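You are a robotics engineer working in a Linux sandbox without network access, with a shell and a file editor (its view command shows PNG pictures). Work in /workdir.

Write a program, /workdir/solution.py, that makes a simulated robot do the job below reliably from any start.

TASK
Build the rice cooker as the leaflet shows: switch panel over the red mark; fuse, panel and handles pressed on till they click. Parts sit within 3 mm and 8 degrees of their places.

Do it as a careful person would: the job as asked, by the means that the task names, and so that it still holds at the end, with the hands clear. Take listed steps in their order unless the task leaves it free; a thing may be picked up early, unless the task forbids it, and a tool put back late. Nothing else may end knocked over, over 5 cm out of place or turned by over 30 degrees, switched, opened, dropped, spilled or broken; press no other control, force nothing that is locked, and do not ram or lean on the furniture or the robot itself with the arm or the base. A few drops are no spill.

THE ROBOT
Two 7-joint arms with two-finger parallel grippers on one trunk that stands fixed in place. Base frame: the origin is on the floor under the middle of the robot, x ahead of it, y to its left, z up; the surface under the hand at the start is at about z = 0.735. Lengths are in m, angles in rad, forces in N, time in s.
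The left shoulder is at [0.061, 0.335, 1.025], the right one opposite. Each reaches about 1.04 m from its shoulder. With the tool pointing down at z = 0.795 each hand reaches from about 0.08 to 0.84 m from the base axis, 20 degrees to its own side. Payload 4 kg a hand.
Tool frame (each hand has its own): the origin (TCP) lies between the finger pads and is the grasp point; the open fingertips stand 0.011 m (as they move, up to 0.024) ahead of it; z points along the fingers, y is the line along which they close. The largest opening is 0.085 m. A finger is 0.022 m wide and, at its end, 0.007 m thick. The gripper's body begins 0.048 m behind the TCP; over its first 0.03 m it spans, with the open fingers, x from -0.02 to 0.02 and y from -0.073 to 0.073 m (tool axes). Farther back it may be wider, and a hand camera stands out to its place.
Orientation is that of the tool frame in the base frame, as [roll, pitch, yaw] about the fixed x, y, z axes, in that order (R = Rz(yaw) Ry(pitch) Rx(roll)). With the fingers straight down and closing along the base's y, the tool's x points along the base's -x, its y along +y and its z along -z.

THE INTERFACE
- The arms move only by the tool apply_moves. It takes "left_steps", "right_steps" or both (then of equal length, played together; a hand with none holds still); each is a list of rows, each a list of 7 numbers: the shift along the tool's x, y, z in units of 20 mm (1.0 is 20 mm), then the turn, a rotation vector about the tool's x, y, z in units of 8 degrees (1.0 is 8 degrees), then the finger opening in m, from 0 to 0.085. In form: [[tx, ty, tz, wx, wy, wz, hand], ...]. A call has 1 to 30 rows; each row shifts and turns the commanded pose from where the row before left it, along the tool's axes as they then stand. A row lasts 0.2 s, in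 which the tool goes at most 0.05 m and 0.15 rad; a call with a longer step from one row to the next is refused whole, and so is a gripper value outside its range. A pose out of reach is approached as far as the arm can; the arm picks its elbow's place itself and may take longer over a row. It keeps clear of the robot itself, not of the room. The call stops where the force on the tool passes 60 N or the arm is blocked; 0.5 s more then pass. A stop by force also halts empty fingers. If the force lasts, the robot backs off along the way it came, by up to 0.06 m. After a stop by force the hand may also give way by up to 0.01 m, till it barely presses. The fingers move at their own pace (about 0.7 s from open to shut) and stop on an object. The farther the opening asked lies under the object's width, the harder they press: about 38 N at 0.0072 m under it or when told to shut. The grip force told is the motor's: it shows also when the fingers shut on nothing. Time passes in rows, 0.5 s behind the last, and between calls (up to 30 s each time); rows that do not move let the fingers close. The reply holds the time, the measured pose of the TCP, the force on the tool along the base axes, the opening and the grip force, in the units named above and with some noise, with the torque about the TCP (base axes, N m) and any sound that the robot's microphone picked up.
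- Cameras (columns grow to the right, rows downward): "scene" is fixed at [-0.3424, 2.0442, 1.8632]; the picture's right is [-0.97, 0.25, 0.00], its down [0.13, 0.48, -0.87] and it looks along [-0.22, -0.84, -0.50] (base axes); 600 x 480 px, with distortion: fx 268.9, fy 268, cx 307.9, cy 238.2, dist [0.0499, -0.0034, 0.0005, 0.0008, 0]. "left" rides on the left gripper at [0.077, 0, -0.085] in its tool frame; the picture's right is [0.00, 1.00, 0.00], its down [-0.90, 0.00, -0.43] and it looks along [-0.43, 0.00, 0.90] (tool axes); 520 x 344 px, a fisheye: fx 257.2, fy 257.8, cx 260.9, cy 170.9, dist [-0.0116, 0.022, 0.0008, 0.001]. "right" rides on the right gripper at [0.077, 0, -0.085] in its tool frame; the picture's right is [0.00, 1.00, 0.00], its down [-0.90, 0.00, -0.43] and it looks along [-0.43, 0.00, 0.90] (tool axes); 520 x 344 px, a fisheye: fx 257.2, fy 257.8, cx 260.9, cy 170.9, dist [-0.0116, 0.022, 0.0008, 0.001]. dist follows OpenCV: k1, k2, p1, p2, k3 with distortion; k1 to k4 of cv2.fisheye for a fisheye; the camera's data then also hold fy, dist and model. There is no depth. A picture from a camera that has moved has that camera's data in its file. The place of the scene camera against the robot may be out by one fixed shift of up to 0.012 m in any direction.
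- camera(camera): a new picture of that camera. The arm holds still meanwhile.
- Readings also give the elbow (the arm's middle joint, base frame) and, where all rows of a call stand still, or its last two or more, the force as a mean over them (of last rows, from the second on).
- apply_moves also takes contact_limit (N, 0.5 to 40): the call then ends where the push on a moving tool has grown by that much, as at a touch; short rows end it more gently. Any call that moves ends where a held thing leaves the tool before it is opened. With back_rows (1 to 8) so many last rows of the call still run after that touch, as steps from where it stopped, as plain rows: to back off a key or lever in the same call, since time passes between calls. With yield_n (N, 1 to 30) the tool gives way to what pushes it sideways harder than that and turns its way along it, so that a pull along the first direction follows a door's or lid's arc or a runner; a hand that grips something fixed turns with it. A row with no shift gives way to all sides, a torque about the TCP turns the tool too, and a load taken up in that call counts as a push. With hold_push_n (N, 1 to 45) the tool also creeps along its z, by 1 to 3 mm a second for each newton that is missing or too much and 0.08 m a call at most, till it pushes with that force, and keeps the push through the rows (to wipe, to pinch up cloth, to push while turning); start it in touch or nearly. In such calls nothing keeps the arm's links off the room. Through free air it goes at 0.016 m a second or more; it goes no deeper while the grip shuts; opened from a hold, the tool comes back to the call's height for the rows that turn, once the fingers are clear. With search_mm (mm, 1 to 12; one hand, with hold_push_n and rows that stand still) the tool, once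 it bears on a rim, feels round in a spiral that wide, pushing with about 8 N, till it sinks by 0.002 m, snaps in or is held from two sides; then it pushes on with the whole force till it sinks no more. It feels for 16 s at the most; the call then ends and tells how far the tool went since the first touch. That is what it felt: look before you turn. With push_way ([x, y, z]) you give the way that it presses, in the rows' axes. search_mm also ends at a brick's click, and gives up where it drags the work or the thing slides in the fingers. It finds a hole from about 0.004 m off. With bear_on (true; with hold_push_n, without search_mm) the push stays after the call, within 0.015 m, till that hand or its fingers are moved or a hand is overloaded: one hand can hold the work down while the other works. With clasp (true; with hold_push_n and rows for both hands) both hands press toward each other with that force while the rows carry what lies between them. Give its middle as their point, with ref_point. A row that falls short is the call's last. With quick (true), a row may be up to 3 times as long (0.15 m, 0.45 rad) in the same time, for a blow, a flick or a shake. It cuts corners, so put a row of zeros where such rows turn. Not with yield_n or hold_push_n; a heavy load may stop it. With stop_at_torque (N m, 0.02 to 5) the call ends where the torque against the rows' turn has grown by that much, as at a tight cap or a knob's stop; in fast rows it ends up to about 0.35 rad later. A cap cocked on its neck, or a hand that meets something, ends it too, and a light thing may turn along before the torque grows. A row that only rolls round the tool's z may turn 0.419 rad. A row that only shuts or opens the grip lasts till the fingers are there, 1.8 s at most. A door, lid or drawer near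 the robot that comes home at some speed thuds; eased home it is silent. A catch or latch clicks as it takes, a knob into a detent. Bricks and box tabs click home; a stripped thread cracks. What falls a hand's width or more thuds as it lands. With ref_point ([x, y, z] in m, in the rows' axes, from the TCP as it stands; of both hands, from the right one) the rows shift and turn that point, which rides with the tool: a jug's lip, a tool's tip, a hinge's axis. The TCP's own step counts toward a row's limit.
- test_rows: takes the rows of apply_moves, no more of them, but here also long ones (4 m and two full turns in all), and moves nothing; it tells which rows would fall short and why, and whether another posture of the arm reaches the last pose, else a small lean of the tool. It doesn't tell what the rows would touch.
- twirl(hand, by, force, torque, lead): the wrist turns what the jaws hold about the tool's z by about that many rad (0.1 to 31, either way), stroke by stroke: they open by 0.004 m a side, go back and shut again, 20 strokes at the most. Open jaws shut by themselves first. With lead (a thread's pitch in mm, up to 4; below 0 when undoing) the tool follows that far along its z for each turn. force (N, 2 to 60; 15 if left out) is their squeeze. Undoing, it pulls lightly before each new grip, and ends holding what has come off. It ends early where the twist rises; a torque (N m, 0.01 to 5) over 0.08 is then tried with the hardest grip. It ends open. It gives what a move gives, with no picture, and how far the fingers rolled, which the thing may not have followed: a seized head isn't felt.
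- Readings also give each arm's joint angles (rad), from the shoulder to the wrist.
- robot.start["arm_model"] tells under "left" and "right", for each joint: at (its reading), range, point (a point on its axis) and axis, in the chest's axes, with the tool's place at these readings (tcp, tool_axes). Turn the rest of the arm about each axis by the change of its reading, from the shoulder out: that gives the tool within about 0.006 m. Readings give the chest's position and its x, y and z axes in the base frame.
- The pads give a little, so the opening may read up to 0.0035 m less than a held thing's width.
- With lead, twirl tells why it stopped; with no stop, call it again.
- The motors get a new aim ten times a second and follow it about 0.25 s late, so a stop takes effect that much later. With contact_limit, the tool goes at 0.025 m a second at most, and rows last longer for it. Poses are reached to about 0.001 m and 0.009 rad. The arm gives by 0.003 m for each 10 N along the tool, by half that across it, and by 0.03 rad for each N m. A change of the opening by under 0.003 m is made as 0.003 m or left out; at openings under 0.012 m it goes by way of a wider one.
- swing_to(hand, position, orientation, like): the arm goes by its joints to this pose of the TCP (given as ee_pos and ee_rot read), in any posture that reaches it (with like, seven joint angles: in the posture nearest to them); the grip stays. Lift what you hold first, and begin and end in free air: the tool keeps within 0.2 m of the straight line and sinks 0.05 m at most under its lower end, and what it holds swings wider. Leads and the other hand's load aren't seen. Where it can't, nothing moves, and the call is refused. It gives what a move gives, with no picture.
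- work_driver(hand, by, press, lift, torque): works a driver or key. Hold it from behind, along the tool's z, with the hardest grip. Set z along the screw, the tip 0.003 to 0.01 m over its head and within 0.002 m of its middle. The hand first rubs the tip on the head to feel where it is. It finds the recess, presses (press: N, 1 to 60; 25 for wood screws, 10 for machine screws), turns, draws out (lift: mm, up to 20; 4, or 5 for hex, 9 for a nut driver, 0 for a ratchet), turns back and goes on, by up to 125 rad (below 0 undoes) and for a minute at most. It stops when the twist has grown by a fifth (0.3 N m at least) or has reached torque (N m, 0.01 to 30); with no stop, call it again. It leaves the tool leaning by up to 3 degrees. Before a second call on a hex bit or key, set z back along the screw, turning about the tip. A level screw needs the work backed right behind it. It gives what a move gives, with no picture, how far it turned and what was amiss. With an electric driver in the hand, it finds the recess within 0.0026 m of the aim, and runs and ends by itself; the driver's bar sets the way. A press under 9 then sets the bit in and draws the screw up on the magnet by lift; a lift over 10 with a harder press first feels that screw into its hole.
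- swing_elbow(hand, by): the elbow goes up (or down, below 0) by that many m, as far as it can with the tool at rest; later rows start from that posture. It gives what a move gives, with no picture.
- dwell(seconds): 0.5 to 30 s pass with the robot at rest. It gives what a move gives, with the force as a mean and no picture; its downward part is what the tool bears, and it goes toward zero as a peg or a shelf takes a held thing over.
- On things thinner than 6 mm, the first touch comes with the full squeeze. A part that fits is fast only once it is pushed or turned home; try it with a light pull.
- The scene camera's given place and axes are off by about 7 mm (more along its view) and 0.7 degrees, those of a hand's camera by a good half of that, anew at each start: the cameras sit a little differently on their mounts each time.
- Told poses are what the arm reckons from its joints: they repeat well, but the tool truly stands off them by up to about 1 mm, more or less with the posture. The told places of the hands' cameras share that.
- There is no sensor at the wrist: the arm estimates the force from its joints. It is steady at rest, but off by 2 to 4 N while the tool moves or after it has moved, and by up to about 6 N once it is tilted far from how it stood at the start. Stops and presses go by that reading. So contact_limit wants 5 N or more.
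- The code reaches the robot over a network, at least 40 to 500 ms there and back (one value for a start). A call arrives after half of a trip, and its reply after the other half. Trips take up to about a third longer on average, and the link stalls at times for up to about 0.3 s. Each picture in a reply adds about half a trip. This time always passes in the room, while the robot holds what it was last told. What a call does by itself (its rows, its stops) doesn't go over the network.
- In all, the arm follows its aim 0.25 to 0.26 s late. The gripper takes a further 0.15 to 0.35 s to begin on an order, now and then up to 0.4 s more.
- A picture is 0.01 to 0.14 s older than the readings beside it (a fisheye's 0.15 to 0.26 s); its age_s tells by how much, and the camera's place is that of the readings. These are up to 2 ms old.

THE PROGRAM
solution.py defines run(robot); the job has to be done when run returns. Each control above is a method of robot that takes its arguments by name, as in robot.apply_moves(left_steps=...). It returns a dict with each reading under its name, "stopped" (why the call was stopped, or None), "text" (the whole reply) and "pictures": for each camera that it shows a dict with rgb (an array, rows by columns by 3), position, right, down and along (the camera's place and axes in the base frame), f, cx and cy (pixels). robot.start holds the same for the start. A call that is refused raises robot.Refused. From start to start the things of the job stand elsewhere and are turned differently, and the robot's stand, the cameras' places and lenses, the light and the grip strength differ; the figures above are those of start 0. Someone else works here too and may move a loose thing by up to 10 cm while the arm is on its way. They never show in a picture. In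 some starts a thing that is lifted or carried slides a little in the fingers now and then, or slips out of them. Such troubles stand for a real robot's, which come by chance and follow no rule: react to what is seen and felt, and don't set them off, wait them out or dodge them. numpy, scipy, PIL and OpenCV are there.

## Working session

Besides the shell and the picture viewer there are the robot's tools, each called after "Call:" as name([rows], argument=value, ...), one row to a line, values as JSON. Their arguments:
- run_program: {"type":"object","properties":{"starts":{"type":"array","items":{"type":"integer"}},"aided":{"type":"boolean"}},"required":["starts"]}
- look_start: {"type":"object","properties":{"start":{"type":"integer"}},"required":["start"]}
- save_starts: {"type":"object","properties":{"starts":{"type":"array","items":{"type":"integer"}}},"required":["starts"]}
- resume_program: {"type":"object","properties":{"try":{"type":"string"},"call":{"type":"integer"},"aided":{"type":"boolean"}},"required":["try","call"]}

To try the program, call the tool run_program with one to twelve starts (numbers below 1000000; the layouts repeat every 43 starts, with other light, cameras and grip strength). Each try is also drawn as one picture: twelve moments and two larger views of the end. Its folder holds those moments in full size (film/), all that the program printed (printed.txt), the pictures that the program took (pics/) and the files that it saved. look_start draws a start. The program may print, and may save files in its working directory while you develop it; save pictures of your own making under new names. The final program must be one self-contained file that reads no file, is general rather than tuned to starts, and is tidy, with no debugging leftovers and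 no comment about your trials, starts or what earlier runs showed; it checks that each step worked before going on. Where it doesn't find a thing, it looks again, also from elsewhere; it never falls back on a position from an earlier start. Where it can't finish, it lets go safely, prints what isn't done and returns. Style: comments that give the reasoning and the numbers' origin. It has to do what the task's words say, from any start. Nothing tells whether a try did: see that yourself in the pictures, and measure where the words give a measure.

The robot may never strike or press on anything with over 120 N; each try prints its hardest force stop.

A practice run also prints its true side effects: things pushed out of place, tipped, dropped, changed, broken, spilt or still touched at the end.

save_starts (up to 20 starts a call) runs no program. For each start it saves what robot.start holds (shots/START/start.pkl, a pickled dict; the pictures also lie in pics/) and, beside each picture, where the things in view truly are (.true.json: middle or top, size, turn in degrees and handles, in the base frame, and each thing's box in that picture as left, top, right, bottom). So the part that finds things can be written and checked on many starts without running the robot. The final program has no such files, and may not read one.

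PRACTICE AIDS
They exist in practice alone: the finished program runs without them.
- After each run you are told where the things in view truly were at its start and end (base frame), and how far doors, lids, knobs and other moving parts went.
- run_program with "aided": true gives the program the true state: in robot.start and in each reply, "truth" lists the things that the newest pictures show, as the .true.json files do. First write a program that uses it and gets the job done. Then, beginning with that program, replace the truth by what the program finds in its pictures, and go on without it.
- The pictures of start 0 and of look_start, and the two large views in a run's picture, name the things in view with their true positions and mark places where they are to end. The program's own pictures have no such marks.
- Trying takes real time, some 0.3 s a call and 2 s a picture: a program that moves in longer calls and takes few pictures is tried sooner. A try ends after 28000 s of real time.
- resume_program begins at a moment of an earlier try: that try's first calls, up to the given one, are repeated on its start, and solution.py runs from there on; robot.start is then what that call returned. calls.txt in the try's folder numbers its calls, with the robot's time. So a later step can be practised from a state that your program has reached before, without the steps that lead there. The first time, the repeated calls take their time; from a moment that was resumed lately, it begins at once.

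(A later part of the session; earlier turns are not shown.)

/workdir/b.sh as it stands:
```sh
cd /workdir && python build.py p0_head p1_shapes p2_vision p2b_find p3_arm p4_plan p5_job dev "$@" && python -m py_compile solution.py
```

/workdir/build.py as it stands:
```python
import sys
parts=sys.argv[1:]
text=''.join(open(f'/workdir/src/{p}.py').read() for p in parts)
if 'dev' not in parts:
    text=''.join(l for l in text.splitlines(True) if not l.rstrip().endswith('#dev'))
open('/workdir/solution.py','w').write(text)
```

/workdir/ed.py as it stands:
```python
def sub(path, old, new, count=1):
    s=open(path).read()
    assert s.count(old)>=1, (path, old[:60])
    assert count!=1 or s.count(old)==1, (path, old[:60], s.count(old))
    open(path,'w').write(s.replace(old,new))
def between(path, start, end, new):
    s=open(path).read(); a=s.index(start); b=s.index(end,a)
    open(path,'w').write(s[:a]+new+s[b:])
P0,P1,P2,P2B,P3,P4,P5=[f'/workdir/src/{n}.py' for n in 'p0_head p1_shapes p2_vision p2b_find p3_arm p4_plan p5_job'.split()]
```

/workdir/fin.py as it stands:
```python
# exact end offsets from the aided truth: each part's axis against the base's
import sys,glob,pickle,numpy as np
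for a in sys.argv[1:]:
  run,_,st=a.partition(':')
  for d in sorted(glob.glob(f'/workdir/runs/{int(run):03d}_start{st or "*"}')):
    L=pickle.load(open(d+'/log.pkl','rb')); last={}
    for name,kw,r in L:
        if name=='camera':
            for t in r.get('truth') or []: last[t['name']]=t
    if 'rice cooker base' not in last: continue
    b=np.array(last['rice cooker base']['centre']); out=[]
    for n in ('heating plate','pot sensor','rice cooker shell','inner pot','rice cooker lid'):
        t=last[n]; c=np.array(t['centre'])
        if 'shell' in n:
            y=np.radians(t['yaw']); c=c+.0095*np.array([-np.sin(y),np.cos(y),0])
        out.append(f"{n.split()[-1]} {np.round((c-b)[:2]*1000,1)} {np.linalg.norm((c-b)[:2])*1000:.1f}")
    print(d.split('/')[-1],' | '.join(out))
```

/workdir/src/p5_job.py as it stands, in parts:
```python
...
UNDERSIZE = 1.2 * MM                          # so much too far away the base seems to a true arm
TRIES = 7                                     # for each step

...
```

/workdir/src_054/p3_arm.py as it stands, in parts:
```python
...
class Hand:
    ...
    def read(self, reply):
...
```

View /workdir/runs/055_start352/film.png

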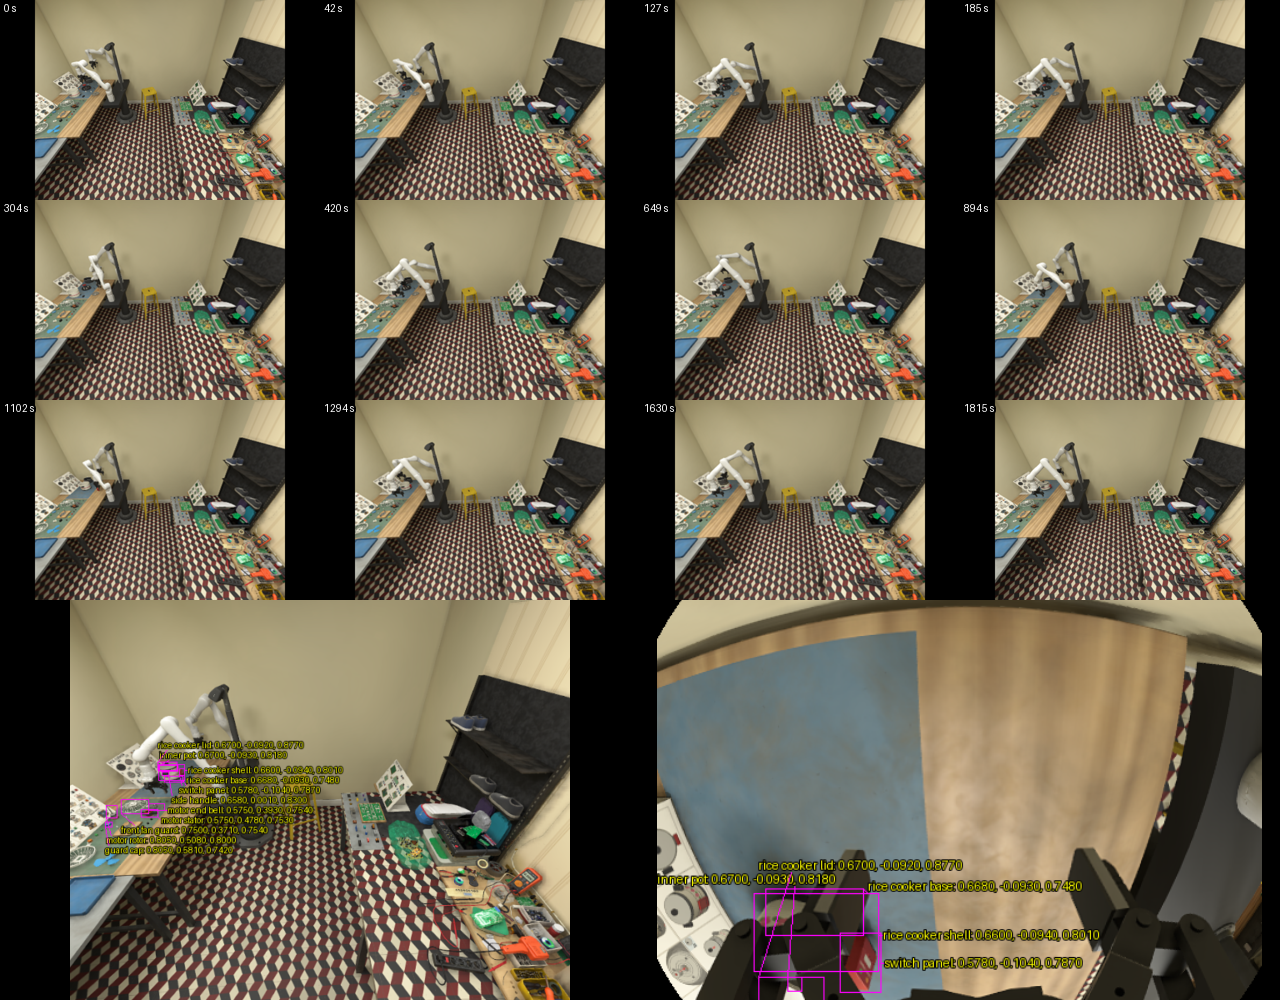

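```bash
cd /workdir && cat > t113.py <<'EOF'
import glob,re,collections,numpy as np
D=collections.defaultdict(list);S=collections.Counter();n=0
for f in sorted(glob.glob('runs/04[4-9]_start*/dev.txt')+glob.glob('runs/05[0-4]_start*/dev.txt')):
    t=open(f).read();n+=1
    for m in re.finditer(r'load (\w+) [\d.]+/\d+ d\[(.*?)\] r\[(.*?)\]',t):
        D[m[1]].append(np.r_[np.array(m[2].split(),float),np.array(m[3].split(),float)])
    for m in re.finditer(r'^(.*); looking again',t,re.M): S[m[1]]+=1
print(n)
for k in ('shell','plate','lid','base','panel','pot'):
    a=np.abs(np.array(D[k]));print(k,len(a),'med',np.round(np.median(a,0),1),'p90',np.round(np.percentile(a,90,axis=0),1),'max',a.max(0))
for k,v in S.most_common(): print(v,k[:110])
EOF
python t113.py
```

```text
79
shell 157 med [0.1 0.2 1.3 0.2 0.1 0.1] p90 [0.7 0.5 2.4 0.6 0.1 0.7] max [1.7 1.1 8.7 1.2 0.4 3.3]
plate 237 med [0.3 0.1 0.5 0.2 0.2 0.2] p90 [0.9 0.4 2.  0.5 0.8 0.9] max [1.7 0.7 4.3 1.2 1.4 4.1]
lid 146 med [0.1 0.1 0.5 0.1 0.2 0. ] p90 [0.4 0.2 1.2 0.2 0.4 0. ] max [1.  0.4 1.9 0.6 1.4 0. ]
base 6 med [0.1 0.  0.4 0.  0.  0. ] p90 [0.1 0.2 0.6 0.2 0.1 0.1] max [0.1 0.2 0.6 0.2 0.1 0.1]
panel 497 med [0.2 0.1 0.3 0.1 0.5 0.1] p90 [0.6 0.2 1.  0.5 1.4 0.3] max [1.7 0.5 8.6 1.4 6.9 1.1]
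pot 156 med [0.2 0.8 0.6 0.7 0.1 0. ] p90 [0.6 4.6 4.2 4.  0.2 0. ] max [ 1.4  9.3 10.8  7.6  0.5  0.1]
15 the ceramic post is not where it was
12 the inner pot is not in sight
9 the right hand has no clear way
9 no grip could bring the switch panel to its seat
6 the switch panel is not where it was
5 the switch arm is not where it was
5 the shell has slipped out of the fingers
5 the thermal fuse has slipped out of the fingers
5 the heating plate has slipped out of the fingers
4 the switch arm has slipped out of the fingers
4 the inner pot has slipped out of the fingers
4 the heating plate cannot be brought into position
3 the side handle is not where it was
3 the thermal fuse is not where it was
2 the fingers did not close on the switch arm
2 the pot sensor is not where it was
2 the switch panel has slipped out of the fingers
1 the side handle has slipped out of the fingers
1 the fingers did not close on the thermal fuse
1 no grip could bring the switch arm to its seat
1 the fingers did not close on the sensor spring
1 the inner pot is not where it was
1 the fingers did not close on the heating plate
1 the shell is not where it was
1 the left hand was stopped in row 1 (left hand): the held thing left the tool; the commanded pose is now the me
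1 the fingers did not close on the side handle
1 the right hand was stopped in row 1 (right hand): the held thing left the tool; the commanded pose is now the 
1 the base is not where it was
1 the fingers did not close on the ceramic post
1 the sensor spring is not where it was
1 the pot sensor has slipped out of the fingers
1 the lid has slipped out of the fingers
1 the left hand has no clear way
1 the switch arm had to be toppled
1 the fingers met something over the heating plate
```

```bash
cd /workdir && sh b.sh
```

```text
(no output)
```

Call:
run_program(starts=[363,364,365,366,367,368,369,370,371,372,373,374], aided=true)

```text
start 363: the program ran to its end; ended at 1376 s after 748 calls; force stops 0; side effects: none; picture: runs/056_start363/film.png
truly, at the start (base frame, m): rice cooker base middle [0.693, -0.103, 0.748], turned -174.0 degrees; ceramic post middle [0.392, -0.198, 0.746], turned 97.0 degrees; ceramic post middle [0.458, -0.192, 0.746], turned 125.0 degrees; ceramic post middle [0.385, -0.107, 0.746], turned -118.0 degrees; switch arm middle [0.571, -0.324, 0.739], turned 98.0 degrees; sensor spring middle [0.57, -0.149, 0.741], turned 157.0 degrees; heating plate middle [0.453, 0.183, 0.745], turned 63.0 degrees; pot sensor middle [0.526, -0.055, 0.743], turned 17.0 degrees; rice cooker shell middle [0.695, 0.127, 0.785], turned -91.0 degrees; inner pot middle [0.707, -0.358, 0.78], turned -89.0 degrees; rice cooker lid middle [0.435, -0.397, 0.756], turned 92.0 degrees; thermal fuse middle [0.66, -0.239, 0.741], turned 31.0 degrees; switch panel middle [0.54, -0.226, 0.743], turned 44.0 degrees; side handle middle [0.486, 0.061, 0.744], turned 150.0 degrees; side handle middle [0.467, -0.085, 0.744], turned -178.0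 degrees; steel thumb nut middle [0.48, 0.313, 0.741], turned -90.0 degrees
truly, at the end (base frame, m): rice cooker base middle [0.693, -0.102, 0.748], turned -174.0 degrees; heating plate middle [0.693, -0.103, 0.764], turned 66.0 degrees; rice cooker shell middle [0.692, -0.094, 0.801], turned -175.0 degrees; inner pot middle [0.693, -0.103, 0.818], turned -83.0 degrees; rice cooker lid middle [0.693, -0.103, 0.877], turned 53.0 degrees; switch panel middle [0.684, -0.012, 0.787], turned -174.0 degrees; side handle middle [0.599, -0.112, 0.83], turned -175.0 degrees; motor end bell middle [0.525, 0.393, 0.754], turned 0.0 degrees; motor stator middle [0.525, 0.478, 0.753], turned 0.0 degrees; front fan guard middle [0.7, 0.371, 0.754], turned 0.0 degrees; motor rotor middle [0.755, 0.508, 0.8], turned -90.0 degrees; guard cap middle [0.755, 0.581, 0.742], turned -90.0 degrees
end 748 1376 left 0

start 364: the program ran to its end; ended at 1523 s after 851 calls; force stops 0; side effects: none; picture: runs/056_start364/film.png
truly, at the start (base frame, m): rice cooker base middle [0.643, -0.086, 0.748], turned 82.0 degrees; ceramic post middle [0.524, -0.109, 0.746], turned -85.0 degrees; ceramic post middle [0.769, 0.007, 0.746], turned -171.0 degrees; ceramic post middle [0.633, -0.253, 0.746], turned -45.0 degrees; switch arm middle [0.494, -0.211, 0.739], turned 162.0 degrees; sensor spring middle [0.454, -0.049, 0.741], turned -53.0 degrees; heating plate middle [0.406, 0.179, 0.745], turned 52.0 degrees; pot sensor middle [0.355, -0.172, 0.743], turned 84.0 degrees; rice cooker shell middle [0.667, 0.163, 0.785], turned -88.0 degrees; inner pot middle [0.707, -0.374, 0.78], turned 90.0 degrees; rice cooker lid middle [0.504, -0.371, 0.756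], turned -83.0 degrees; thermal fuse middle [0.774, -0.048, 0.741], turned -70.0 degrees; switch panel middle [0.558, -0.227, 0.743], turned 2.0 degrees; side handle middle [0.37, 0.027, 0.744], turned -81.0 degrees; side handle middle [0.467, -0.137, 0.744], turned 72.0 degrees; steel thumb nut middle [0.48, 0.313, 0.741], turned -90.0 degrees
truly, at the end (base frame, m): rice cooker base middle [0.643, -0.086, 0.748], turned 42.0 degrees; heating plate middle [0.643, -0.086, 0.764], turned 42.0 degrees; pot sensor middle [0.643, -0.086, 0.771], turned 83.0 degrees; rice cooker shell middle [0.65, -0.093, 0.801], turned 42.0 degrees; inner pot middle [0.643, -0.086, 0.818], turned 91.0 degrees; rice cooker lid middle [0.644, -0.087, 0.877], turned -87.0 degrees; switch panel middle [0.705, -0.154, 0.787], turned 42.0 degrees; side handle middle [0.573, -0.15, 0.83], turned -138.0 degrees; side handle middle [0.714, -0.023, 0.83], turned -138.0 degrees; motor end bell middle [0.525, 0.393, 0.754], turned 0.0 degrees; motor stator middle [0.525, 0.478, 0.753], turned 0.0 degrees; steel thumb nut middle [0.48, 0.313, 0.741], turned -90.0 degrees; steel thumb nut middle [0.535, 0.313, 0.741], turned -90.0 degrees; front fan guard middle [0.7, 0.371, 0.754], turned 0.0 degrees; motor rotor middle [0.755, 0.508, 0.8], turned -90.0 degrees; guard cap middle [0.755, 0.581, 0.742], turned -90.0 degrees
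end 851 1523 left 0

start 365: the program ran to its end; ended at 1539 s after 759 calls; force stops 0; side effects: none; picture: runs/056_start365/film.png
truly, at the start (base frame, m): rice cooker base middle [0.714, -0.155, 0.748], turned -90.0 degrees; ceramic post middle [0.673, -0.045, 0.746], turned 158.0 degrees; ceramic post middle [0.447, -0.11, 0.746], turned -65.0 degrees; ceramic post middle [0.588, -0.081, 0.746], turned -162.0 degrees; switch arm middle [0.427, 0.01, 0.739], turned 54.0 degrees; sensor spring middle [0.535, -0.109, 0.741], turned 159.0 degrees; heating plate middle [0.628, 0.088, 0.745], turned -92.0 degrees; pot sensor middle [0.476, -0.183, 0.743], turned -51.0 degrees; rice cooker shell middle [0.801, 0.08, 0.785], turned -90.0 degrees; inner pot middle [0.798, -0.432, 0.78], turned 89.0 degrees; rice cooker lid middle [0.5, -0.418, 0.756], turned 76.0 degrees; thermal fuse middle [0.862, -0.065, 0.741], turned -161.0 degrees; switch panel middle [0.665, -0.346, 0.743], turned -54.0 degrees; side handle middle [0.572, -0.164, 0.744], turned 102.0 degrees; side handle middle [0.586, -0.234, 0.744], turned 86.0 degrees; steel thumb nut middle [0.58, 0.263, 0.741], turned -90.0 degrees
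truly, at the end (base frame, m): rice cooker base middle [0.715, -0.155, 0.748], turned -90.0 degrees; rice cooker shell middle [0.707, -0.155, 0.801], turned -90.0 degrees; inner pot middle [0.715, -0.156, 0.818], turned 88.0 degrees; rice cooker lid middle [0.716, -0.154, 0.877], turned 60.0 degrees; switch panel middle [0.624, -0.154, 0.787], turned -90.0 degrees; side handle middle [0.717, -0.061, 0.83], turned 90.0 degrees; motor end bell middle [0.625, 0.343, 0.754], turned 0.0 degrees; motor stator middle [0.625, 0.428, 0.753], turned 0.0 degrees; front fan guard middle [0.8, 0.321, 0.754], turned 0.0 degrees; motor rotor middle [0.855, 0.458, 0.8], turned -90.0 degrees; guard cap middle [0.855, 0.531, 0.742], turned -90.0 degrees
end 759 1538 left 0

start 366: the program ran to its end; ended at 1640 s after 746 calls; force stops 0; side effects: none; picture: runs/056_start366/film.png
truly, at the start (base frame, m): rice cooker base middle [0.614, -0.105, 0.748], turned -90.0 degrees; ceramic post middle [0.524, -0.239, 0.746], turned -171.0 degrees; ceramic post middle [0.531, 0.028, 0.746], turned -94.0 degrees; ceramic post middle [0.358, -0.207, 0.746], turned 34.0 degrees; switch arm middle [0.443, -0.226, 0.739], turned 167.0 degrees; sensor spring middle [0.717, 0.002, 0.741], turned 175.0 degrees; heating plate middle [0.501, 0.163, 0.745], turned 80.0 degrees; pot sensor middle [0.736, -0.126, 0.743], turned -4.0 degrees; rice cooker shell middle [0.684, 0.139, 0.785], turned -88.0 degrees; inner pot middle [0.715, -0.36, 0.78], turned -90.0 degrees; rice cooker lid middle [0.498, -0.398, 0.756], turned -154.0 degrees; thermal fuse middle [0.472, -0.089, 0.741], turned -67.0 degrees; switch panel middle [0.731, -0.246, 0.743], turned 156.0 degrees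; side handle middle [0.409, -0.125, 0.744], turned 143.0 degrees; side handle middle [0.591, -0.237, 0.744], turned -53.0 degrees; steel thumb nut middle [0.48, 0.313, 0.741], turned -90.0 degrees
truly, at the end (base frame, m): rice cooker base middle [0.615, -0.105, 0.748], turned -90.0 degrees; heating plate middle [0.616, -0.105, 0.764], turned 29.0 degrees; rice cooker shell middle [0.607, -0.105, 0.801], turned -91.0 degrees; inner pot middle [0.616, -0.105, 0.818], turned -91.0 degrees; rice cooker lid middle [0.616, -0.105, 0.877], turned -154.0 degrees; switch panel middle [0.524, -0.104, 0.787], turned -91.0 degrees; side handle middle [0.614, -0.2, 0.83], turned 88.0 degrees; side handle middle [0.617, -0.011, 0.83], turned -89.0 degrees; motor end bell middle [0.525, 0.393, 0.754], turned 0.0 degrees; motor stator middle [0.525, 0.478, 0.753], turned 0.0 degrees; steel thumb nut middle [0.535, 0.313, 0.741], turned -90.0 degrees; front fan guard middle [0.7, 0.371, 0.754], turned 0.0 degrees; motor rotor middle [0.755, 0.508, 0.8], turned -90.0 degrees; guard cap middle [0.755, 0.581, 0.742], turned -90.0 degrees
end 746 1640 left 0

start 367: the program ran to its end; ended at 1511 s after 797 calls; force stops 0; side effects: none; picture: runs/056_start367/film.png
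truly, at the start (base frame, m): rice cooker base middle [0.624, -0.094, 0.748], turned -97.0 degrees; ceramic post middle [0.353, -0.13, 0.746], turned 110.0 degrees; ceramic post middle [0.479, -0.009, 0.746], turned -45.0 degrees; ceramic post middle [0.507, -0.229, 0.746], turned -159.0 degrees; switch arm middle [0.436, -0.089, 0.739], turned 39.0 degrees; sensor spring middle [0.746, -0.075, 0.741], turned -125.0 degrees; heating plate middle [0.473, 0.096, 0.745], turned -8.0 degrees; pot sensor middle [0.646, -0.237, 0.743], turned -59.0 degrees; rice cooker shell middle [0.691, 0.132, 0.785], turned -85.0 degrees; inner pot middle [0.709, -0.378, 0.78], turned -92.0 degrees; rice cooker lid middle [0.504, -0.358, 0.756], turned -87.0 degrees; thermal fuse middle [0.599, -0.244, 0.741], turned -7.0 degrees; switch panel middle [0.721, -0.241, 0.743], turned 9.0 degrees; side handle middle [0.36, -0.178, 0.744], turned -57.0 degrees; side handle middle [0.419, -0.234, 0.744], turned 93.0 degrees; steel thumb nut middle [0.48, 0.313, 0.741], turned -90.0 degrees
truly, at the end (base frame, m): rice cooker base middle [0.624, -0.094, 0.748], turned -97.0 degrees; switch arm middle [0.596, -0.091, 0.747], turned -96.0 degrees; heating plate middle [0.624, -0.093, 0.764], turned 24.0 degrees; pot sensor middle [0.624, -0.093, 0.771], turned -62.0 degrees; rice cooker shell middle [0.614, -0.092, 0.801], turned -96.0 degrees; inner pot middle [0.623, -0.093, 0.818], turned -97.0 degrees; rice cooker lid middle [0.624, -0.093, 0.877], turned -92.0 degrees; switch panel middle [0.532, -0.084, 0.787], turned -95.0 degrees; side handle middle [0.614, -0.187, 0.83], turned -96.0 degrees; side handle middle [0.633, 0.001, 0.83], turned -95.0 degrees; motor end bell middle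 [0.525, 0.393, 0.754], turned 0.0 degrees; motor stator middle [0.525, 0.478, 0.753], turned 0.0 degrees; steel thumb nut middle [0.48, 0.313, 0.741], turned -90.0 degrees; steel thumb nut middle [0.535, 0.313, 0.741], turned -90.0 degrees; front fan guard middle [0.7, 0.371, 0.754], turned 0.0 degrees; motor rotor middle [0.755, 0.508, 0.8], turned -90.0 degrees
end 797 1510 left 0

start 368: the program ran to its end; ended at 1465 s after 835 calls; force stops 0; side effects: none; picture: runs/056_start368/film.png
truly, at the start (base frame, m): rice cooker base middle [0.657, -0.112, 0.748], turned -88.0 degrees; ceramic post middle [0.532, -0.039, 0.746], turned -34.0 degrees; ceramic post middle [0.532, 0.034, 0.746], turned 165.0 degrees; ceramic post middle [0.475, -0.237, 0.746], turned 106.0 degrees; switch arm middle [0.35, -0.065, 0.739], turned 7.0 degrees; sensor spring middle [0.745, -0.222, 0.741], turned -69.0 degrees; heating plate middle [0.451, 0.162, 0.745], turned -154.0 degrees; pot sensor middle [0.7, -0.233, 0.743], turned 159.0 degrees; rice cooker shell middle [0.688, 0.137, 0.785], turned -93.0 degrees; inner pot middle [0.715, -0.36, 0.78], turned -90.0 degrees; rice cooker lid middle [0.474, -0.392, 0.756], turned -138.0 degrees; thermal fuse middle [0.456, -0.193, 0.741], turned 8.0 degrees; switch panel middle [0.519, -0.116, 0.743], turned -33.0 degrees; side handle middle [0.441, -0.078, 0.744], turned 99.0 degrees; side handle middle [0.444, 0.0, 0.744], turned -58.0 degrees; steel thumb nut middle [0.535, 0.313, 0.741], turned -90.0 degrees
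truly, at the end (base frame, m): rice cooker base middle [0.658, -0.112, 0.748], turned -88.0 degrees; heating plate middle [0.658, -0.112, 0.764], turned 152.0 degrees; rice cooker shell middle [0.649, -0.112, 0.801], turned -87.0 degrees; inner pot middle [0.658, -0.112, 0.818], turned -87.0 degrees; rice cooker lid middle [0.659, -0.112, 0.877], turned -134.0 degrees; switch panel middle [0.567, -0.117, 0.787], turned -87.0 degrees; side handle middle [0.664, -0.206, 0.83], turned 93.0 degrees; motor end bell middle [0.525, 0.393, 0.754], turned 0.0 degrees; motor stator middle [0.525, 0.478, 0.753], turned 0.0 degrees; front fan guard middle [0.7, 0.371, 0.754], turned 0.0 degrees; motor rotor middle [0.755, 0.508, 0.8], turned -90.0 degrees; guard cap middle [0.755, 0.581, 0.742], turned -90.0 degrees
end 835 1465 left 0

start 369: the program ran to its end; ended at 1293 s after 734 calls; force stops 0; side effects: none; picture: runs/056_start369/film.png
truly, at the start (base frame, m): rice cooker base middle [0.614, -0.105, 0.748], turned -90.0 degrees; ceramic post middle [0.494, -0.023, 0.746], turned 35.0 degrees; ceramic post middle [0.779, -0.186, 0.746], turned 178.0 degrees; ceramic post middle [0.494, -0.222, 0.746], turned -125.0 degrees; switch arm middle [0.439, -0.166, 0.739], turned 24.0 degrees; sensor spring middle [0.666, 0.015, 0.741], turned -10.0 degrees; heating plate middle [0.441, 0.165, 0.745], turned 147.0 degrees; pot sensor middle [0.629, -0.23, 0.743], turned -164.0 degrees; rice cooker shell middle [0.681, 0.152, 0.785], turned -95.0 degrees; inner pot middle [0.657, -0.342, 0.78], turned 1.0 degrees; rice cooker lid middle [0.424, -0.36, 0.756], turned -9.0 degrees; thermal fuse middle [0.734, -0.103, 0.741], turned 13.0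 degrees; switch panel middle [0.357, -0.088, 0.743], turned -178.0 degrees; side handle middle [0.535, 0.024, 0.744], turned 169.0 degrees; side handle middle [0.438, -0.036, 0.744], turned 152.0 degrees; steel thumb nut middle [0.535, 0.313, 0.741], turned -90.0 degrees
truly, at the end (base frame, m): rice cooker base middle [0.614, -0.104, 0.748], turned -90.0 degrees; heating plate middle [0.615, -0.104, 0.764], turned 149.0 degrees; pot sensor middle [0.615, -0.104, 0.771], turned -165.0 degrees; rice cooker shell middle [0.606, -0.104, 0.801], turned -90.0 degrees; inner pot middle [0.615, -0.104, 0.818], turned 2.0 degrees; rice cooker lid middle [0.615, -0.104, 0.877], turned -7.0 degrees; switch panel middle [0.524, -0.103, 0.787], turned -90.0 degrees; side handle middle [0.614, -0.199, 0.83], turned 88.0 degrees; side handle middle [0.616, -0.01, 0.83], turned 90.0 degrees; motor end bell middle [0.525, 0.393, 0.754], turned 0.0 degrees; motor stator middle [0.525, 0.478, 0.753], turned 0.0 degrees; steel thumb nut middle [0.48, 0.313, 0.741], turned -90.0 degrees; steel thumb nut middle [0.535, 0.313, 0.741], turned -90.0 degrees; front fan guard middle [0.7, 0.371, 0.754], turned 0.0 degrees; motor rotor middle [0.755, 0.508, 0.8], turned -90.0 degrees; guard cap middle [0.755, 0.581, 0.742], turned -90.0 degrees
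end 734 1293 left 0

start 370: the program ran to its end; ended at 1496 s after 829 calls; force stops 0; side effects: none; picture: runs/056_start370/film.png
truly, at the start (base frame, m): rice cooker base middle [0.614, -0.105, 0.748], turned -90.0 degrees; ceramic post middle [0.742, -0.106, 0.746], turned -14.0 degrees; ceramic post middle [0.511, 0.264, 0.746], turned -133.0 degrees; ceramic post middle [0.504, -0.025, 0.746], turned 83.0 degrees; switch arm middle [0.427, -0.134, 0.739], turned -4.0 degrees; sensor spring middle [0.484, -0.2, 0.741], turned 93.0 degrees; heating plate middle [0.521, 0.117, 0.745], turned -177.0 degrees; pot sensor middle [0.689, -0.251, 0.743], turned 89.0 degrees; rice cooker shell middle [0.701, 0.13, 0.785], turned -90.0 degrees; inner pot middle [0.71, -0.357, 0.78], turned -92.0 degrees; rice cooker lid middle [0.53, -0.373, 0.756], turned -90.0 degrees; thermal fuse middle [0.742, -0.069, 0.741], turned 163.0 degrees; switch panel middle [0.343, -0.135, 0.743], turned -149.0 degrees; side handle middle [0.373, 0.03, 0.744], turned -155.0 degrees; side handle middle [0.637, -0.23, 0.744], turned -173.0 degrees; steel thumb nut middle [0.535, 0.313, 0.741], turned -90.0 degrees
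truly, at the end (base frame, m): rice cooker base middle [0.615, -0.105, 0.748], turned -90.0 degrees; heating plate middle [0.616, -0.104, 0.764], turned 150.0 degrees; pot sensor middle [0.616, -0.105, 0.771], turned 89.0 degrees; rice cooker shell middle [0.607, -0.105, 0.801], turned -89.0 degrees; inner pot middle [0.616, -0.105, 0.818], turned -90.0 degrees; rice cooker lid middle [0.617, -0.104, 0.877], turned -88.0 degrees; switch panel middle [0.525, -0.106, 0.787], turned -89.0 degrees; side handle middle [0.615, -0.01, 0.83], turned -88.0 degrees; side handle middle [0.617, -0.199, 0.83], turned -90.0 degrees; motor end bell middle [0.525, 0.393, 0.754], turned 0.0 degrees; motor stator middle [0.525, 0.478, 0.753], turned 0.0 degrees; front fan guard middle [0.7, 0.371, 0.754], turned 0.0 degrees; motor rotor middle [0.755, 0.508, 0.8], turned -90.0 degrees; guard cap middle [0.755, 0.581, 0.742], turned -90.0 degrees
end 829 1496 left 0

start 371: the program ran to its end; ended at 1399 s after 747 calls; force stops 0; side effects: none; picture: runs/056_start371/film.png
truly, at the start (base frame, m): rice cooker base middle [0.632, -0.083, 0.748], turned 178.0 degrees; ceramic post middle [0.352, 0.07, 0.746], turned 29.0 degrees; ceramic post middle [0.496, 0.002, 0.746], turned 131.0 degrees; ceramic post middle [0.495, -0.151, 0.746], turned -149.0 degrees; switch arm middle [0.363, -0.137, 0.739], turned 166.0 degrees; sensor spring middle [0.716, -0.222, 0.741], turned -17.0 degrees; heating plate middle [0.438, 0.216, 0.745], turned -4.0 degrees; pot sensor middle [0.52, -0.299, 0.743], turned -19.0 degrees; rice cooker shell middle [0.678, 0.16, 0.785], turned -85.0 degrees; inner pot middle [0.706, -0.337, 0.78], turned -96.0 degrees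; rice cooker lid middle [0.355, -0.352, 0.756], turned -15.0 degrees; thermal fuse middle [0.419, -0.21, 0.741], turned 32.0 degrees; switch panel middle [0.546, -0.232, 0.743], turned 2.0 degrees; side handle middle [0.458, -0.095, 0.744], turned 15.0 degrees; side handle middle [0.55, -0.358, 0.744], turned -129.0 degrees; steel thumb nut middle [0.48, 0.313, 0.741], turned -90.0 degrees
truly, at the end (base frame, m): rice cooker base middle [0.633, -0.083, 0.748], turned 178.0 degrees; heating plate middle [0.632, -0.084, 0.764], turned -63.0 degrees; rice cooker shell middle [0.633, -0.075, 0.801], turned 177.0 degrees; inner pot middle [0.632, -0.084, 0.818], turned -99.0 degrees; rice cooker lid middle [0.633, -0.084, 0.877], turned 42.0 degrees; switch panel middle [0.637, 0.007, 0.787], turned 178.0 degrees; side handle middle [0.538, -0.079, 0.83], turned -3.0 degrees; motor end bell middle [0.525, 0.393, 0.754], turned 0.0 degrees; motor stator middle [0.525, 0.478, 0.753], turned 0.0 degrees; front fan guard middle [0.7, 0.371, 0.754], turned 0.0 degrees; motor rotor middle [0.755, 0.508, 0.8], turned -90.0 degrees; guard cap middle [0.755, 0.581, 0.742], turned -90.0 degrees
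end 747 1399 left 0

start 372: the program ran to its end; ended at 1513 s after 819 calls; force stops 0; side effects: none; picture: runs/056_start372/film.png
truly, at the start (base frame, m): rice cooker base middle [0.606, -0.121, 0.748], turned -90.0 degrees; ceramic post middle [0.525, 0.065, 0.746], turned 121.0 degrees; ceramic post middle [0.519, 0.024, 0.746], turned 53.0 degrees; ceramic post middle [0.381, -0.17, 0.746], turned -124.0 degrees; switch arm middle [0.739, -0.17, 0.739], turned 162.0 degrees; sensor spring middle [0.61, -0.003, 0.741], turned 96.0 degrees; heating plate middle [0.404, 0.209, 0.745], turned 69.0 degrees; pot sensor middle [0.759, -0.26, 0.743], turned 166.0 degrees; rice cooker shell middle [0.691, 0.131, 0.785], turned -91.0 degrees; inner pot middle [0.622, -0.353, 0.78], turned -98.0 degrees; rice cooker lid middle [0.333, -0.279, 0.756], turned 4.0 degrees; thermal fuse middle [0.513, 0.122, 0.741], turned -9.0 degrees; switch panel middle [0.818, -0.386, 0.743], turned -29.0 degrees; side handle middle [0.399, 0.02, 0.744], turned -155.0 degrees; side handle middle [0.476, -0.147, 0.744], turned -174.0 degrees; steel thumb nut middle [0.48, 0.313, 0.741], turned -90.0 degrees
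truly, at the end (base frame, m): rice cooker base middle [0.607, -0.121, 0.748], turned -90.0 degrees; rice cooker shell middle [0.599, -0.12, 0.801], turned -90.0 degrees; inner pot middle [0.608, -0.12, 0.818], turned -97.0 degrees; rice cooker lid middle [0.608, -0.121, 0.877], turned 51.0 degrees; switch panel middle [0.517, -0.12, 0.787], turned -90.0 degrees; side handle middle [0.608, -0.215, 0.83], turned -90.0 degrees; motor end bell middle [0.525, 0.393, 0.754], turned 0.0 degrees; motor stator middle [0.525, 0.478, 0.753], turned 0.0 degrees; front fan guard middle [0.7, 0.371, 0.754], turned 0.0 degrees; motor rotor middle [0.755, 0.508, 0.8], turned -90.0 degrees; guard cap middle [0.755, 0.581, 0.742], turned -90.0 degrees
end 819 1513 left 0

start 373: the program ran to its end; ended at 1596 s after 743 calls; force stops 0; side effects: none; picture: runs/056_start373/film.png
truly, at the start (base frame, m): rice cooker base middle [0.618, -0.103, 0.748], turned -2.0 degrees; ceramic post middle [0.428, -0.089, 0.746], turned 98.0 degrees; ceramic post middle [0.436, -0.124, 0.746], turned -29.0 degrees; ceramic post middle [0.433, -0.234, 0.746], turned 165.0 degrees; switch arm middle [0.476, -0.183, 0.739], turned 0.0 degrees; sensor spring middle [0.547, 0.057, 0.741], turned -51.0 degrees; heating plate middle [0.448, 0.167, 0.745], turned -165.0 degrees; pot sensor middle [0.498, 0.057, 0.743], turned -78.0 degrees; rice cooker shell middle [0.701, 0.13, 0.785], turned -90.0 degrees; inner pot middle [0.7, -0.381, 0.78], turned -90.0 degrees; rice cooker lid middle [0.486, -0.385, 0.756], turned -134.0 degrees; thermal fuse middle [0.738, -0.014, 0.741], turned 27.0 degrees; switch panel middle [0.363, -0.123, 0.743], turned -82.0 degrees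; side handle middle [0.482, -0.056, 0.744], turned -36.0 degrees; side handle middle [0.66, -0.23, 0.744], turned -97.0 degrees; steel thumb nut middle [0.535, 0.313, 0.741], turned -90.0 degrees
truly, at the end (base frame, m): rice cooker base middle [0.619, -0.102, 0.748], turned -2.0 degrees; rice cooker shell middle [0.618, -0.11, 0.801], turned -2.0 degrees; inner pot middle [0.619, -0.101, 0.818], turned -92.0 degrees; rice cooker lid middle [0.618, -0.102, 0.877], turned -130.0 degrees; switch panel middle [0.615, -0.193, 0.787], turned -2.0 degrees; side handle middle [0.524, -0.098, 0.83], turned -2.0 degrees; motor end bell middle [0.525, 0.393, 0.754], turned 0.0 degrees; motor stator middle [0.525, 0.478, 0.753], turned 0.0 degrees; front fan guard middle [0.7, 0.371, 0.754], turned 0.0 degrees; motor rotor middle [0.755, 0.508, 0.8], turned -90.0 degrees; guard cap middle [0.755, 0.581, 0.742], turned -90.0 degrees
end 743 1596 left 0

start 374: the program ran to its end; ended at 1232 s after 685 calls; force stops 0; side effects: none; picture: runs/056_start374/film.png
truly, at the start (base frame, m): rice cooker base middle [0.628, -0.088, 0.748], turned -88.0 degrees; ceramic post middle [0.477, 0.027, 0.746], turned 109.0 degrees; ceramic post middle [0.405, -0.096, 0.746], turned 71.0 degrees; ceramic post middle [0.758, -0.198, 0.746], turned 149.0 degrees; switch arm middle [0.413, -0.184, 0.739], turned -172.0 degrees; sensor spring middle [0.596, -0.225, 0.741], turned -3.0 degrees; heating plate middle [0.368, 0.079, 0.745], turned -67.0 degrees; pot sensor middle [0.544, 0.067, 0.743], turned 35.0 degrees; rice cooker shell middle [0.679, 0.159, 0.785], turned -94.0 degrees; inner pot middle [0.692, -0.384, 0.78], turned -88.0 degrees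; rice cooker lid middle [0.469, -0.375, 0.756], turned 137.0 degrees; thermal fuse middle [0.764, -0.106, 0.741], turned -173.0 degrees; switch panel middle [0.495, -0.183, 0.743], turned -155.0 degrees; side handle middle [0.5, -0.109, 0.744], turned -78.0 degrees; side handle middle [0.698, -0.219, 0.744], turned 72.0 degrees; steel thumb nut middle [0.48, 0.313, 0.741], turned -90.0 degrees
truly, at the end (base frame, m): rice cooker base middle [0.629, -0.088, 0.748], turned -88.0 degrees; heating plate middle [0.63, -0.088, 0.764], turned -87.0 degrees; pot sensor middle [0.629, -0.088, 0.771], turned 41.0 degrees; rice cooker shell middle [0.621, -0.088, 0.801], turned -87.0 degrees; inner pot middle [0.63, -0.088, 0.818], turned -84.0 degrees; rice cooker lid middle [0.63, -0.088, 0.877], turned 138.0 degrees; switch panel middle [0.539, -0.093, 0.787], turned -87.0 degrees; side handle middle [0.625, 0.007, 0.83], turned -86.0 degrees; motor end bell middle [0.525, 0.393, 0.754], turned 0.0 degrees; motor stator middle [0.525, 0.478, 0.753], turned 0.0 degrees; front fan guard middle [0.7, 0.371, 0.754], turned 0.0 degrees; motor rotor middle [0.755, 0.508, 0.8], turned -90.0 degrees; guard cap middle [0.755, 0.581, 0.742], turned -90.0 degrees
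end 685 1232 left 0
```

```bash
cd /workdir && python fin.py 56; for f in runs/056_start*/dev.txt; do echo -n "$(echo $f | cut -d/ -f2) "; grep "load pot" $f | head -3 | sed 's/.*d\[/d[/; s/|.*//' | tr '\n' ' '; grep "looking again" $f | tr '\n' ' '; echo; done | cut -c1-260
```

```text
056_start363 plate [ 0. -1.] 1.0 | sensor [-1. -1.] 1.4 | shell [-0.2 -1.5] 1.5 | pot [ 0. -1.] 1.0 | lid [ 0. -1.] 1.0
056_start364 plate [0. 0.] 0.0 | sensor [0. 0.] 0.0 | shell [0.6 0.1] 0.6 | pot [0. 0.] 0.0 | lid [ 1. -1.] 1.4
056_start365 plate [1. 0.] 1.0 | sensor [1. 1.] 1.4 | shell [1.5 0. ] 1.5 | pot [ 0. -1.] 1.0 | lid [1. 1.] 1.4
056_start366 plate [1. 0.] 1.0 | sensor [1. 0.] 1.0 | shell [ 1.5 -0.2] 1.5 | pot [1. 0.] 1.0 | lid [1. 0.] 1.0
056_start367 plate [0. 1.] 1.0 | sensor [0. 1.] 1.0 | shell [-0.6  1. ] 1.1 | pot [-1.  1.] 1.4 | lid [0. 1.] 1.0
056_start368 plate [0. 0.] 0.0 | sensor [0. 0.] 0.0 | shell [0.5 0.5] 0.7 | pot [0. 0.] 0.0 | lid [1. 0.] 1.0
056_start369 plate [1. 0.] 1.0 | sensor [1. 0.] 1.0 | shell [1.5 0. ] 1.5 | pot [1. 0.] 1.0 | lid [1. 0.] 1.0
056_start370 plate [1. 1.] 1.4 | sensor [1. 0.] 1.0 | shell [1.5 0.2] 1.5 | pot [1. 0.] 1.0 | lid [2. 1.] 2.2
056_start371 plate [-1. -1.] 1.4 | sensor [-2. -1.] 2.2 | shell [-0.5 -1.5] 1.6 | pot [-1. -1.] 1.4 | lid [ 0. -1.] 1.0
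056_start372 plate [1. 0.] 1.0 | sensor [1. 1.] 1.4 | shell [1.5 1. ] 1.8 | pot [1. 1.] 1.4 | lid [1. 0.] 1.0
056_start373 plate [0. 1.] 1.0 | sensor [0. 1.] 1.0 | shell [-0.7  1.5] 1.6 | pot [0. 1.] 1.0 | lid [-1.  0.] 1.0
056_start374 plate [1. 0.] 1.0 | sensor [0. 0.] 0.0 | shell [1.5 0.5] 1.6 | pot [1. 0.] 1.0 | lid [1. 0.] 1.0
056_start363 d[ 0.3  0.4 -0.2] r[-0.3 -0.  -0. ]  d[ 0.1  0.1 -0.1] r[-0.1  0.   0. ]  the sensor spring is not where it was; looking again 
056_start364 d[ 0.5  0.4 -0.3] r[-0.5  0.   0. ]  d[ 0.8  1.2 -1.4] r[-1.4  0.5  0. ]  d[ 0.3  0.2 -0.2] r[-0.2  0.1  0. ]  the fingers did not close on the sensor spring; looking again the shell has slipped out of the fingers; looking again the left hand was 
056_start365 d[0.8 0.4 0.2] r[-0.4  0.1  0. ]  d[ 0.1  0.2 -0.1] r[-0.3  0.1  0. ]  the shell is not where it was; looking again 
056_start366 d[ 0.2  0.5 -0.1] r[-0.4 -0.1 -0. ]  d[ 0.1  0.3 -0.2] r[-0.2  0.   0. ]  the shell is not where it was; looking again 
056_start367 d[-0.1  0.3  0.1] r[-0.4  0.   0. ]  d[ 0.2  0.2 -0. ] r[-0.1  0.   0. ]  the side handle is not where it was; looking again 
056_start368 d[-0.   0.2  0.2] r[-0.4  0.1  0. ]  d[0.  0.1 0. ] r[ 0.1 -0.  -0. ]  the thermal fuse is not where it was; looking again 
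056_start369 d[ 0.9  0.7 -0.7] r[-0.6 -0.1 -0. ]  d[ 0.1  0.2 -0.4] r[-0.2  0.   0. ]  the thermal fuse is not where it was; looking again the heating plate has slipped out of the fingers; looking again the right hand was stopped in row 1 (right hand): the hel
056_start370 d[0.2 0.6 0.1] r[-0.6 -0.1 -0. ]  d[ 0.2  0.2 -0.2] r[-0.2  0.   0. ]  the ceramic post is not where it was; looking again the heating plate has slipped out of the fingers; looking again the right hand was stopped in row 1 (right hand): the held t
056_start371 d[ 0.4  0.2 -0.1] r[-0.3  0.1  0. ]  d[0.4 0.  0.1] r[0.1 0.  0. ]  the ceramic post is not where it was; looking again 
056_start372 d[ 0.6  0.7 -1. ] r[-0.8  0.   0. ]  d[ 0.1  0.1 -0.2] r[-0.1 -0.  -0. ]  no grip could bring the switch panel to its seat; looking again 
056_start373 d[ 0.1  0.2 -0.4] r[-0.3 -0.  -0. ]  d[ 0.2 -0.2  0.1] r[0.3 0.  0. ]  
056_start374 d[0.4 0.  0.3] r[-0.2  0.   0. ]  d[0.2 0.  0.1] r[0. 0. 0.]  
```

```bash
cd /workdir && for s in 364 369 370; do echo == $s; grep -n -B4 -A7 "slipped" runs/056_start$s/dev.txt | cut -c1-210; done; grep -n "looking again" runs/056_start364/dev.txt | cut -c1-200
```

```text
== 364
159-  check  (1)
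160-  [397] loose shell 0.87/313 d[ 0.8 -0.6  0. ] r[0.  0.  0.2] | t-e [-0.6  0.6  0. ] tilt 0
161-  [402] load shell 0.84/263 d[-1.1 -0.1  2.6] r[-0.4 -0.1 -1. ] | t-e [ 0.7  1.4 -2. ] tilt 1
162-    [403] apply_moves stopped in row 2 (left hand): the held thing left the tool; the commanded pose is now the measured one {'open': (0.0, 0.0851)}
163:the shell has slipped out of the fingers; looking again
164-    [408] apply_moves stopped in row 1 (left hand): the held thing left the tool; the commanded pose is now the measured one {'open': (0.0, 0.0851)}
165-the left hand was stopped in row 1 (left hand): the held thing left the tool; the commanded pose is now the measured one; looking again
166-  [429] still base 0.78/2250 d[-0.3  0.4  0. ] r[0. 0. 0.] | t-e [ 0.3 -1.   0. ] tilt 0
167-   still inner pot [  0.85 728.  ]
168-   still lid [  0.91 627.  ]
169-   still switch panel [  0.93 566.  ]
170-   still side handle [  0.93 486.  ]
--
174-[430] t=795 shell SEAT left w5 [694. 181. 785.] h155 l0 -> [643. -86. 751.] h-78 l0
175-  check  (1)
176-  [435] loose shell 0.80/298 d[-0.3 -0.1  0. ] r[ 0.   0.  -0.6] | t-e [0.6 0.  0. ] tilt 0
177-    [439] apply_moves stopped in row 8 (left hand): the held thing left the tool; the commanded pose is now the measured one {'open': (0.0, 0.0851)}
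178:the shell has slipped out of the fingers; looking again
179-  [461] still base 0.84/2000 d[0.3 0.  0. ] r[0.  0.  0.1] | t-e [ 0.1 -1.   0. ] tilt 0
180-   still inner pot [  0.85 809.  ]
181-   still lid [  0.88 709.  ]
182-   still switch panel [  0.88 535.  ]
183-   still side handle [  0.86 510.  ]
184-   still side handle [  0.9 460. ]
185-  search shell [(0.87, 695, 181, 785, 0), (0.19, 641, -91, 801, 0), (0.12, 658, -102, 801, 0)]
--
291-  check  (2)
292-  [693] loose pot 0.94/224 d[-0.  -0.6  0. ] r[0. 0. 0.] | t-e [ 0.2 -0.8  0.3] tilt 0
293-  [698] load pot 0.91/178 d[ 0.5  0.4 -0.3] r[-0.5  0.   0. ] | t-e [-0.4  0.2  0.2] tilt 1
294-    [699] apply_moves stopped in row 3 (right hand): the held thing left the tool; the commanded pose is now the measured one {'open': (0.0851, 0.0)}
295:the inner pot has slipped out of the fingers; looking again
296-   still lid [  0.83 611.  ]
297-  [719] still shell 0.80/1719 d[-0.4 -0.3  0. ] r[ 0.   0.  -0.3] | t-e [-0.3  0.3  0. ] tilt 0
298-  search inner pot [(0.83, 616, -405, 787, 6), (0.24, 646, -85, 819, 0)]
299-  found inner pot 0.83 [ 616. -405.  787.] [-0.  0.  1.]
300-  check  (0)
301-  [725] host shell 0.96/357 d[0.4 0.8 0. ] r[0.  0.  0.1] | t-e [-0.7 -0.5  0. ] tilt 0
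302-  [725] host plate 0.98/178 d[0.6 0.6 0. ] r[0.  0.  0.2] | t-e [-0.4 -0.4 -0.2] tilt 0
== 369
113-  check  (2)
114-  [284] loose plate 0.80/168 d[-0.   1.5  0. ] r[ 0.  0. -0.] | t-e [-0.8 -0.1  0.5] tilt 0
115-  [289] load plate 0.79/123 d[0.1 0.4 0.8] r[-0.   0.   0.1] | t-e [ 0.8 -0.  -0.7] tilt 0
116-    [290] apply_moves stopped in row 1 (right hand): the held thing left the tool; the commanded pose is now the measured one {'open': (0.0852, 0.0436)}
117:the heating plate has slipped out of the fingers; looking again
118-    [292] apply_moves stopped in row 1 (right hand): the held thing left the tool; the commanded pose is now the measured one {'open': (0.0852, 0.0436)}
119-the right hand was stopped in row 1 (right hand): the held thing left the tool; the commanded pose is now the measured one; looking again
120-   still shell [   0.86 1572.  ]
121-  [316] still base 0.82/3245 d[-0.1  0.5  0. ] r[ 0.   0.  -0.3] | t-e [-0.3 -0.8  0. ] tilt 0
122-   still inner pot [   0.87 1011.  ]
123-   still lid [  0.93 545.  ]
124-   still switch panel [  0.96 559.  ]
== 370
121-  check  (2)
122-  [311] loose plate 0.75/181 d[1.1 1.5 0. ] r[ 0.   0.  -0.1] | t-e [-0.2 -0.4  0.5] tilt 0
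123-  [316] load plate 0.81/124 d[-0.5  0.1  1.4] r[ 0.2 -0.6  0. ] | t-e [ 0.7 -0.8 -1.6] tilt 0
124-    [317] apply_moves stopped in row 1 (right hand): the held thing left the tool; the commanded pose is now the measured one {'open': (0.0853, 0.0416)}
125:the heating plate has slipped out of the fingers; looking again
126-    [319] apply_moves stopped in row 1 (right hand): the held thing left the tool; the commanded pose is now the measured one {'open': (0.0853, 0.0448)}
127-the right hand was stopped in row 1 (right hand): the held thing left the tool; the commanded pose is now the measured one; looking again
128-   still shell [   0.86 1482.  ]
129-  [343] still base 0.80/3412 d[0.2 0.1 0. ] r[ 0.   0.  -0.2] | t-e [-0.7 -0.5  0. ] tilt 0
130-   still inner pot [  0.77 796.  ]
131-   still lid [  0.9 643. ]
132-   still switch panel [  0.95 562.  ]
--
191-[468] t=857 shell SEAT left w5 [709. 130. 785.] h-89 l0 -> [ 616. -105.  751.] h-89 l0
192-  check  (1)
193-  [475] loose shell 0.81/358 d[-0.3 -0.1  0. ] r[ 0.   0.  -0.3] | t-e [1.5 0.1 0. ] tilt 0
194-    [479] apply_moves stopped in row 8 (left hand): the held thing left the tool; the commanded pose is now the measured one {'open': (0.0, 0.0853)}
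195:the shell has slipped out of the fingers; looking again
196-  [501] still base 0.83/2277 d[0.1 0.1 0. ] r[0.  0.  0.1] | t-e [-0.8 -0.4  0. ] tilt 0
197-   still inner pot [  0.79 832.  ]
198-   still lid [  0.82 707.  ]
199-   still switch panel [  0.84 559.  ]
200-   still side handle [  0.89 510.  ]
201-   still side handle [  0.97 492.  ]
202-  search shell [(0.82, 709, 131, 785, 0), (0.14, 640, -101, 801, 0), (0.11, 603, -99, 801, 0), (0.09, 615, -105, 801, 0)]
84:the fingers did not close on the sensor spring; looking again
163:the shell has slipped out of the fingers; looking again
165:the left hand was stopped in row 1 (left hand): the held thing left the tool; the commanded pose is now the measured one; looking again
178:the shell has slipped out of the fingers; looking again
295:the inner pot has slipped out of the fingers; looking again
```

```bash
cd /workdir && python - <<'EOF'
from ed import *
sub(P5, "TRIES = 7                                     # for each step", "TRIES = 10                                    # mishaps for each step; a slip may count as two")
EOF
sh b.sh && cp -r src src_056
```

```text
(no output)
```

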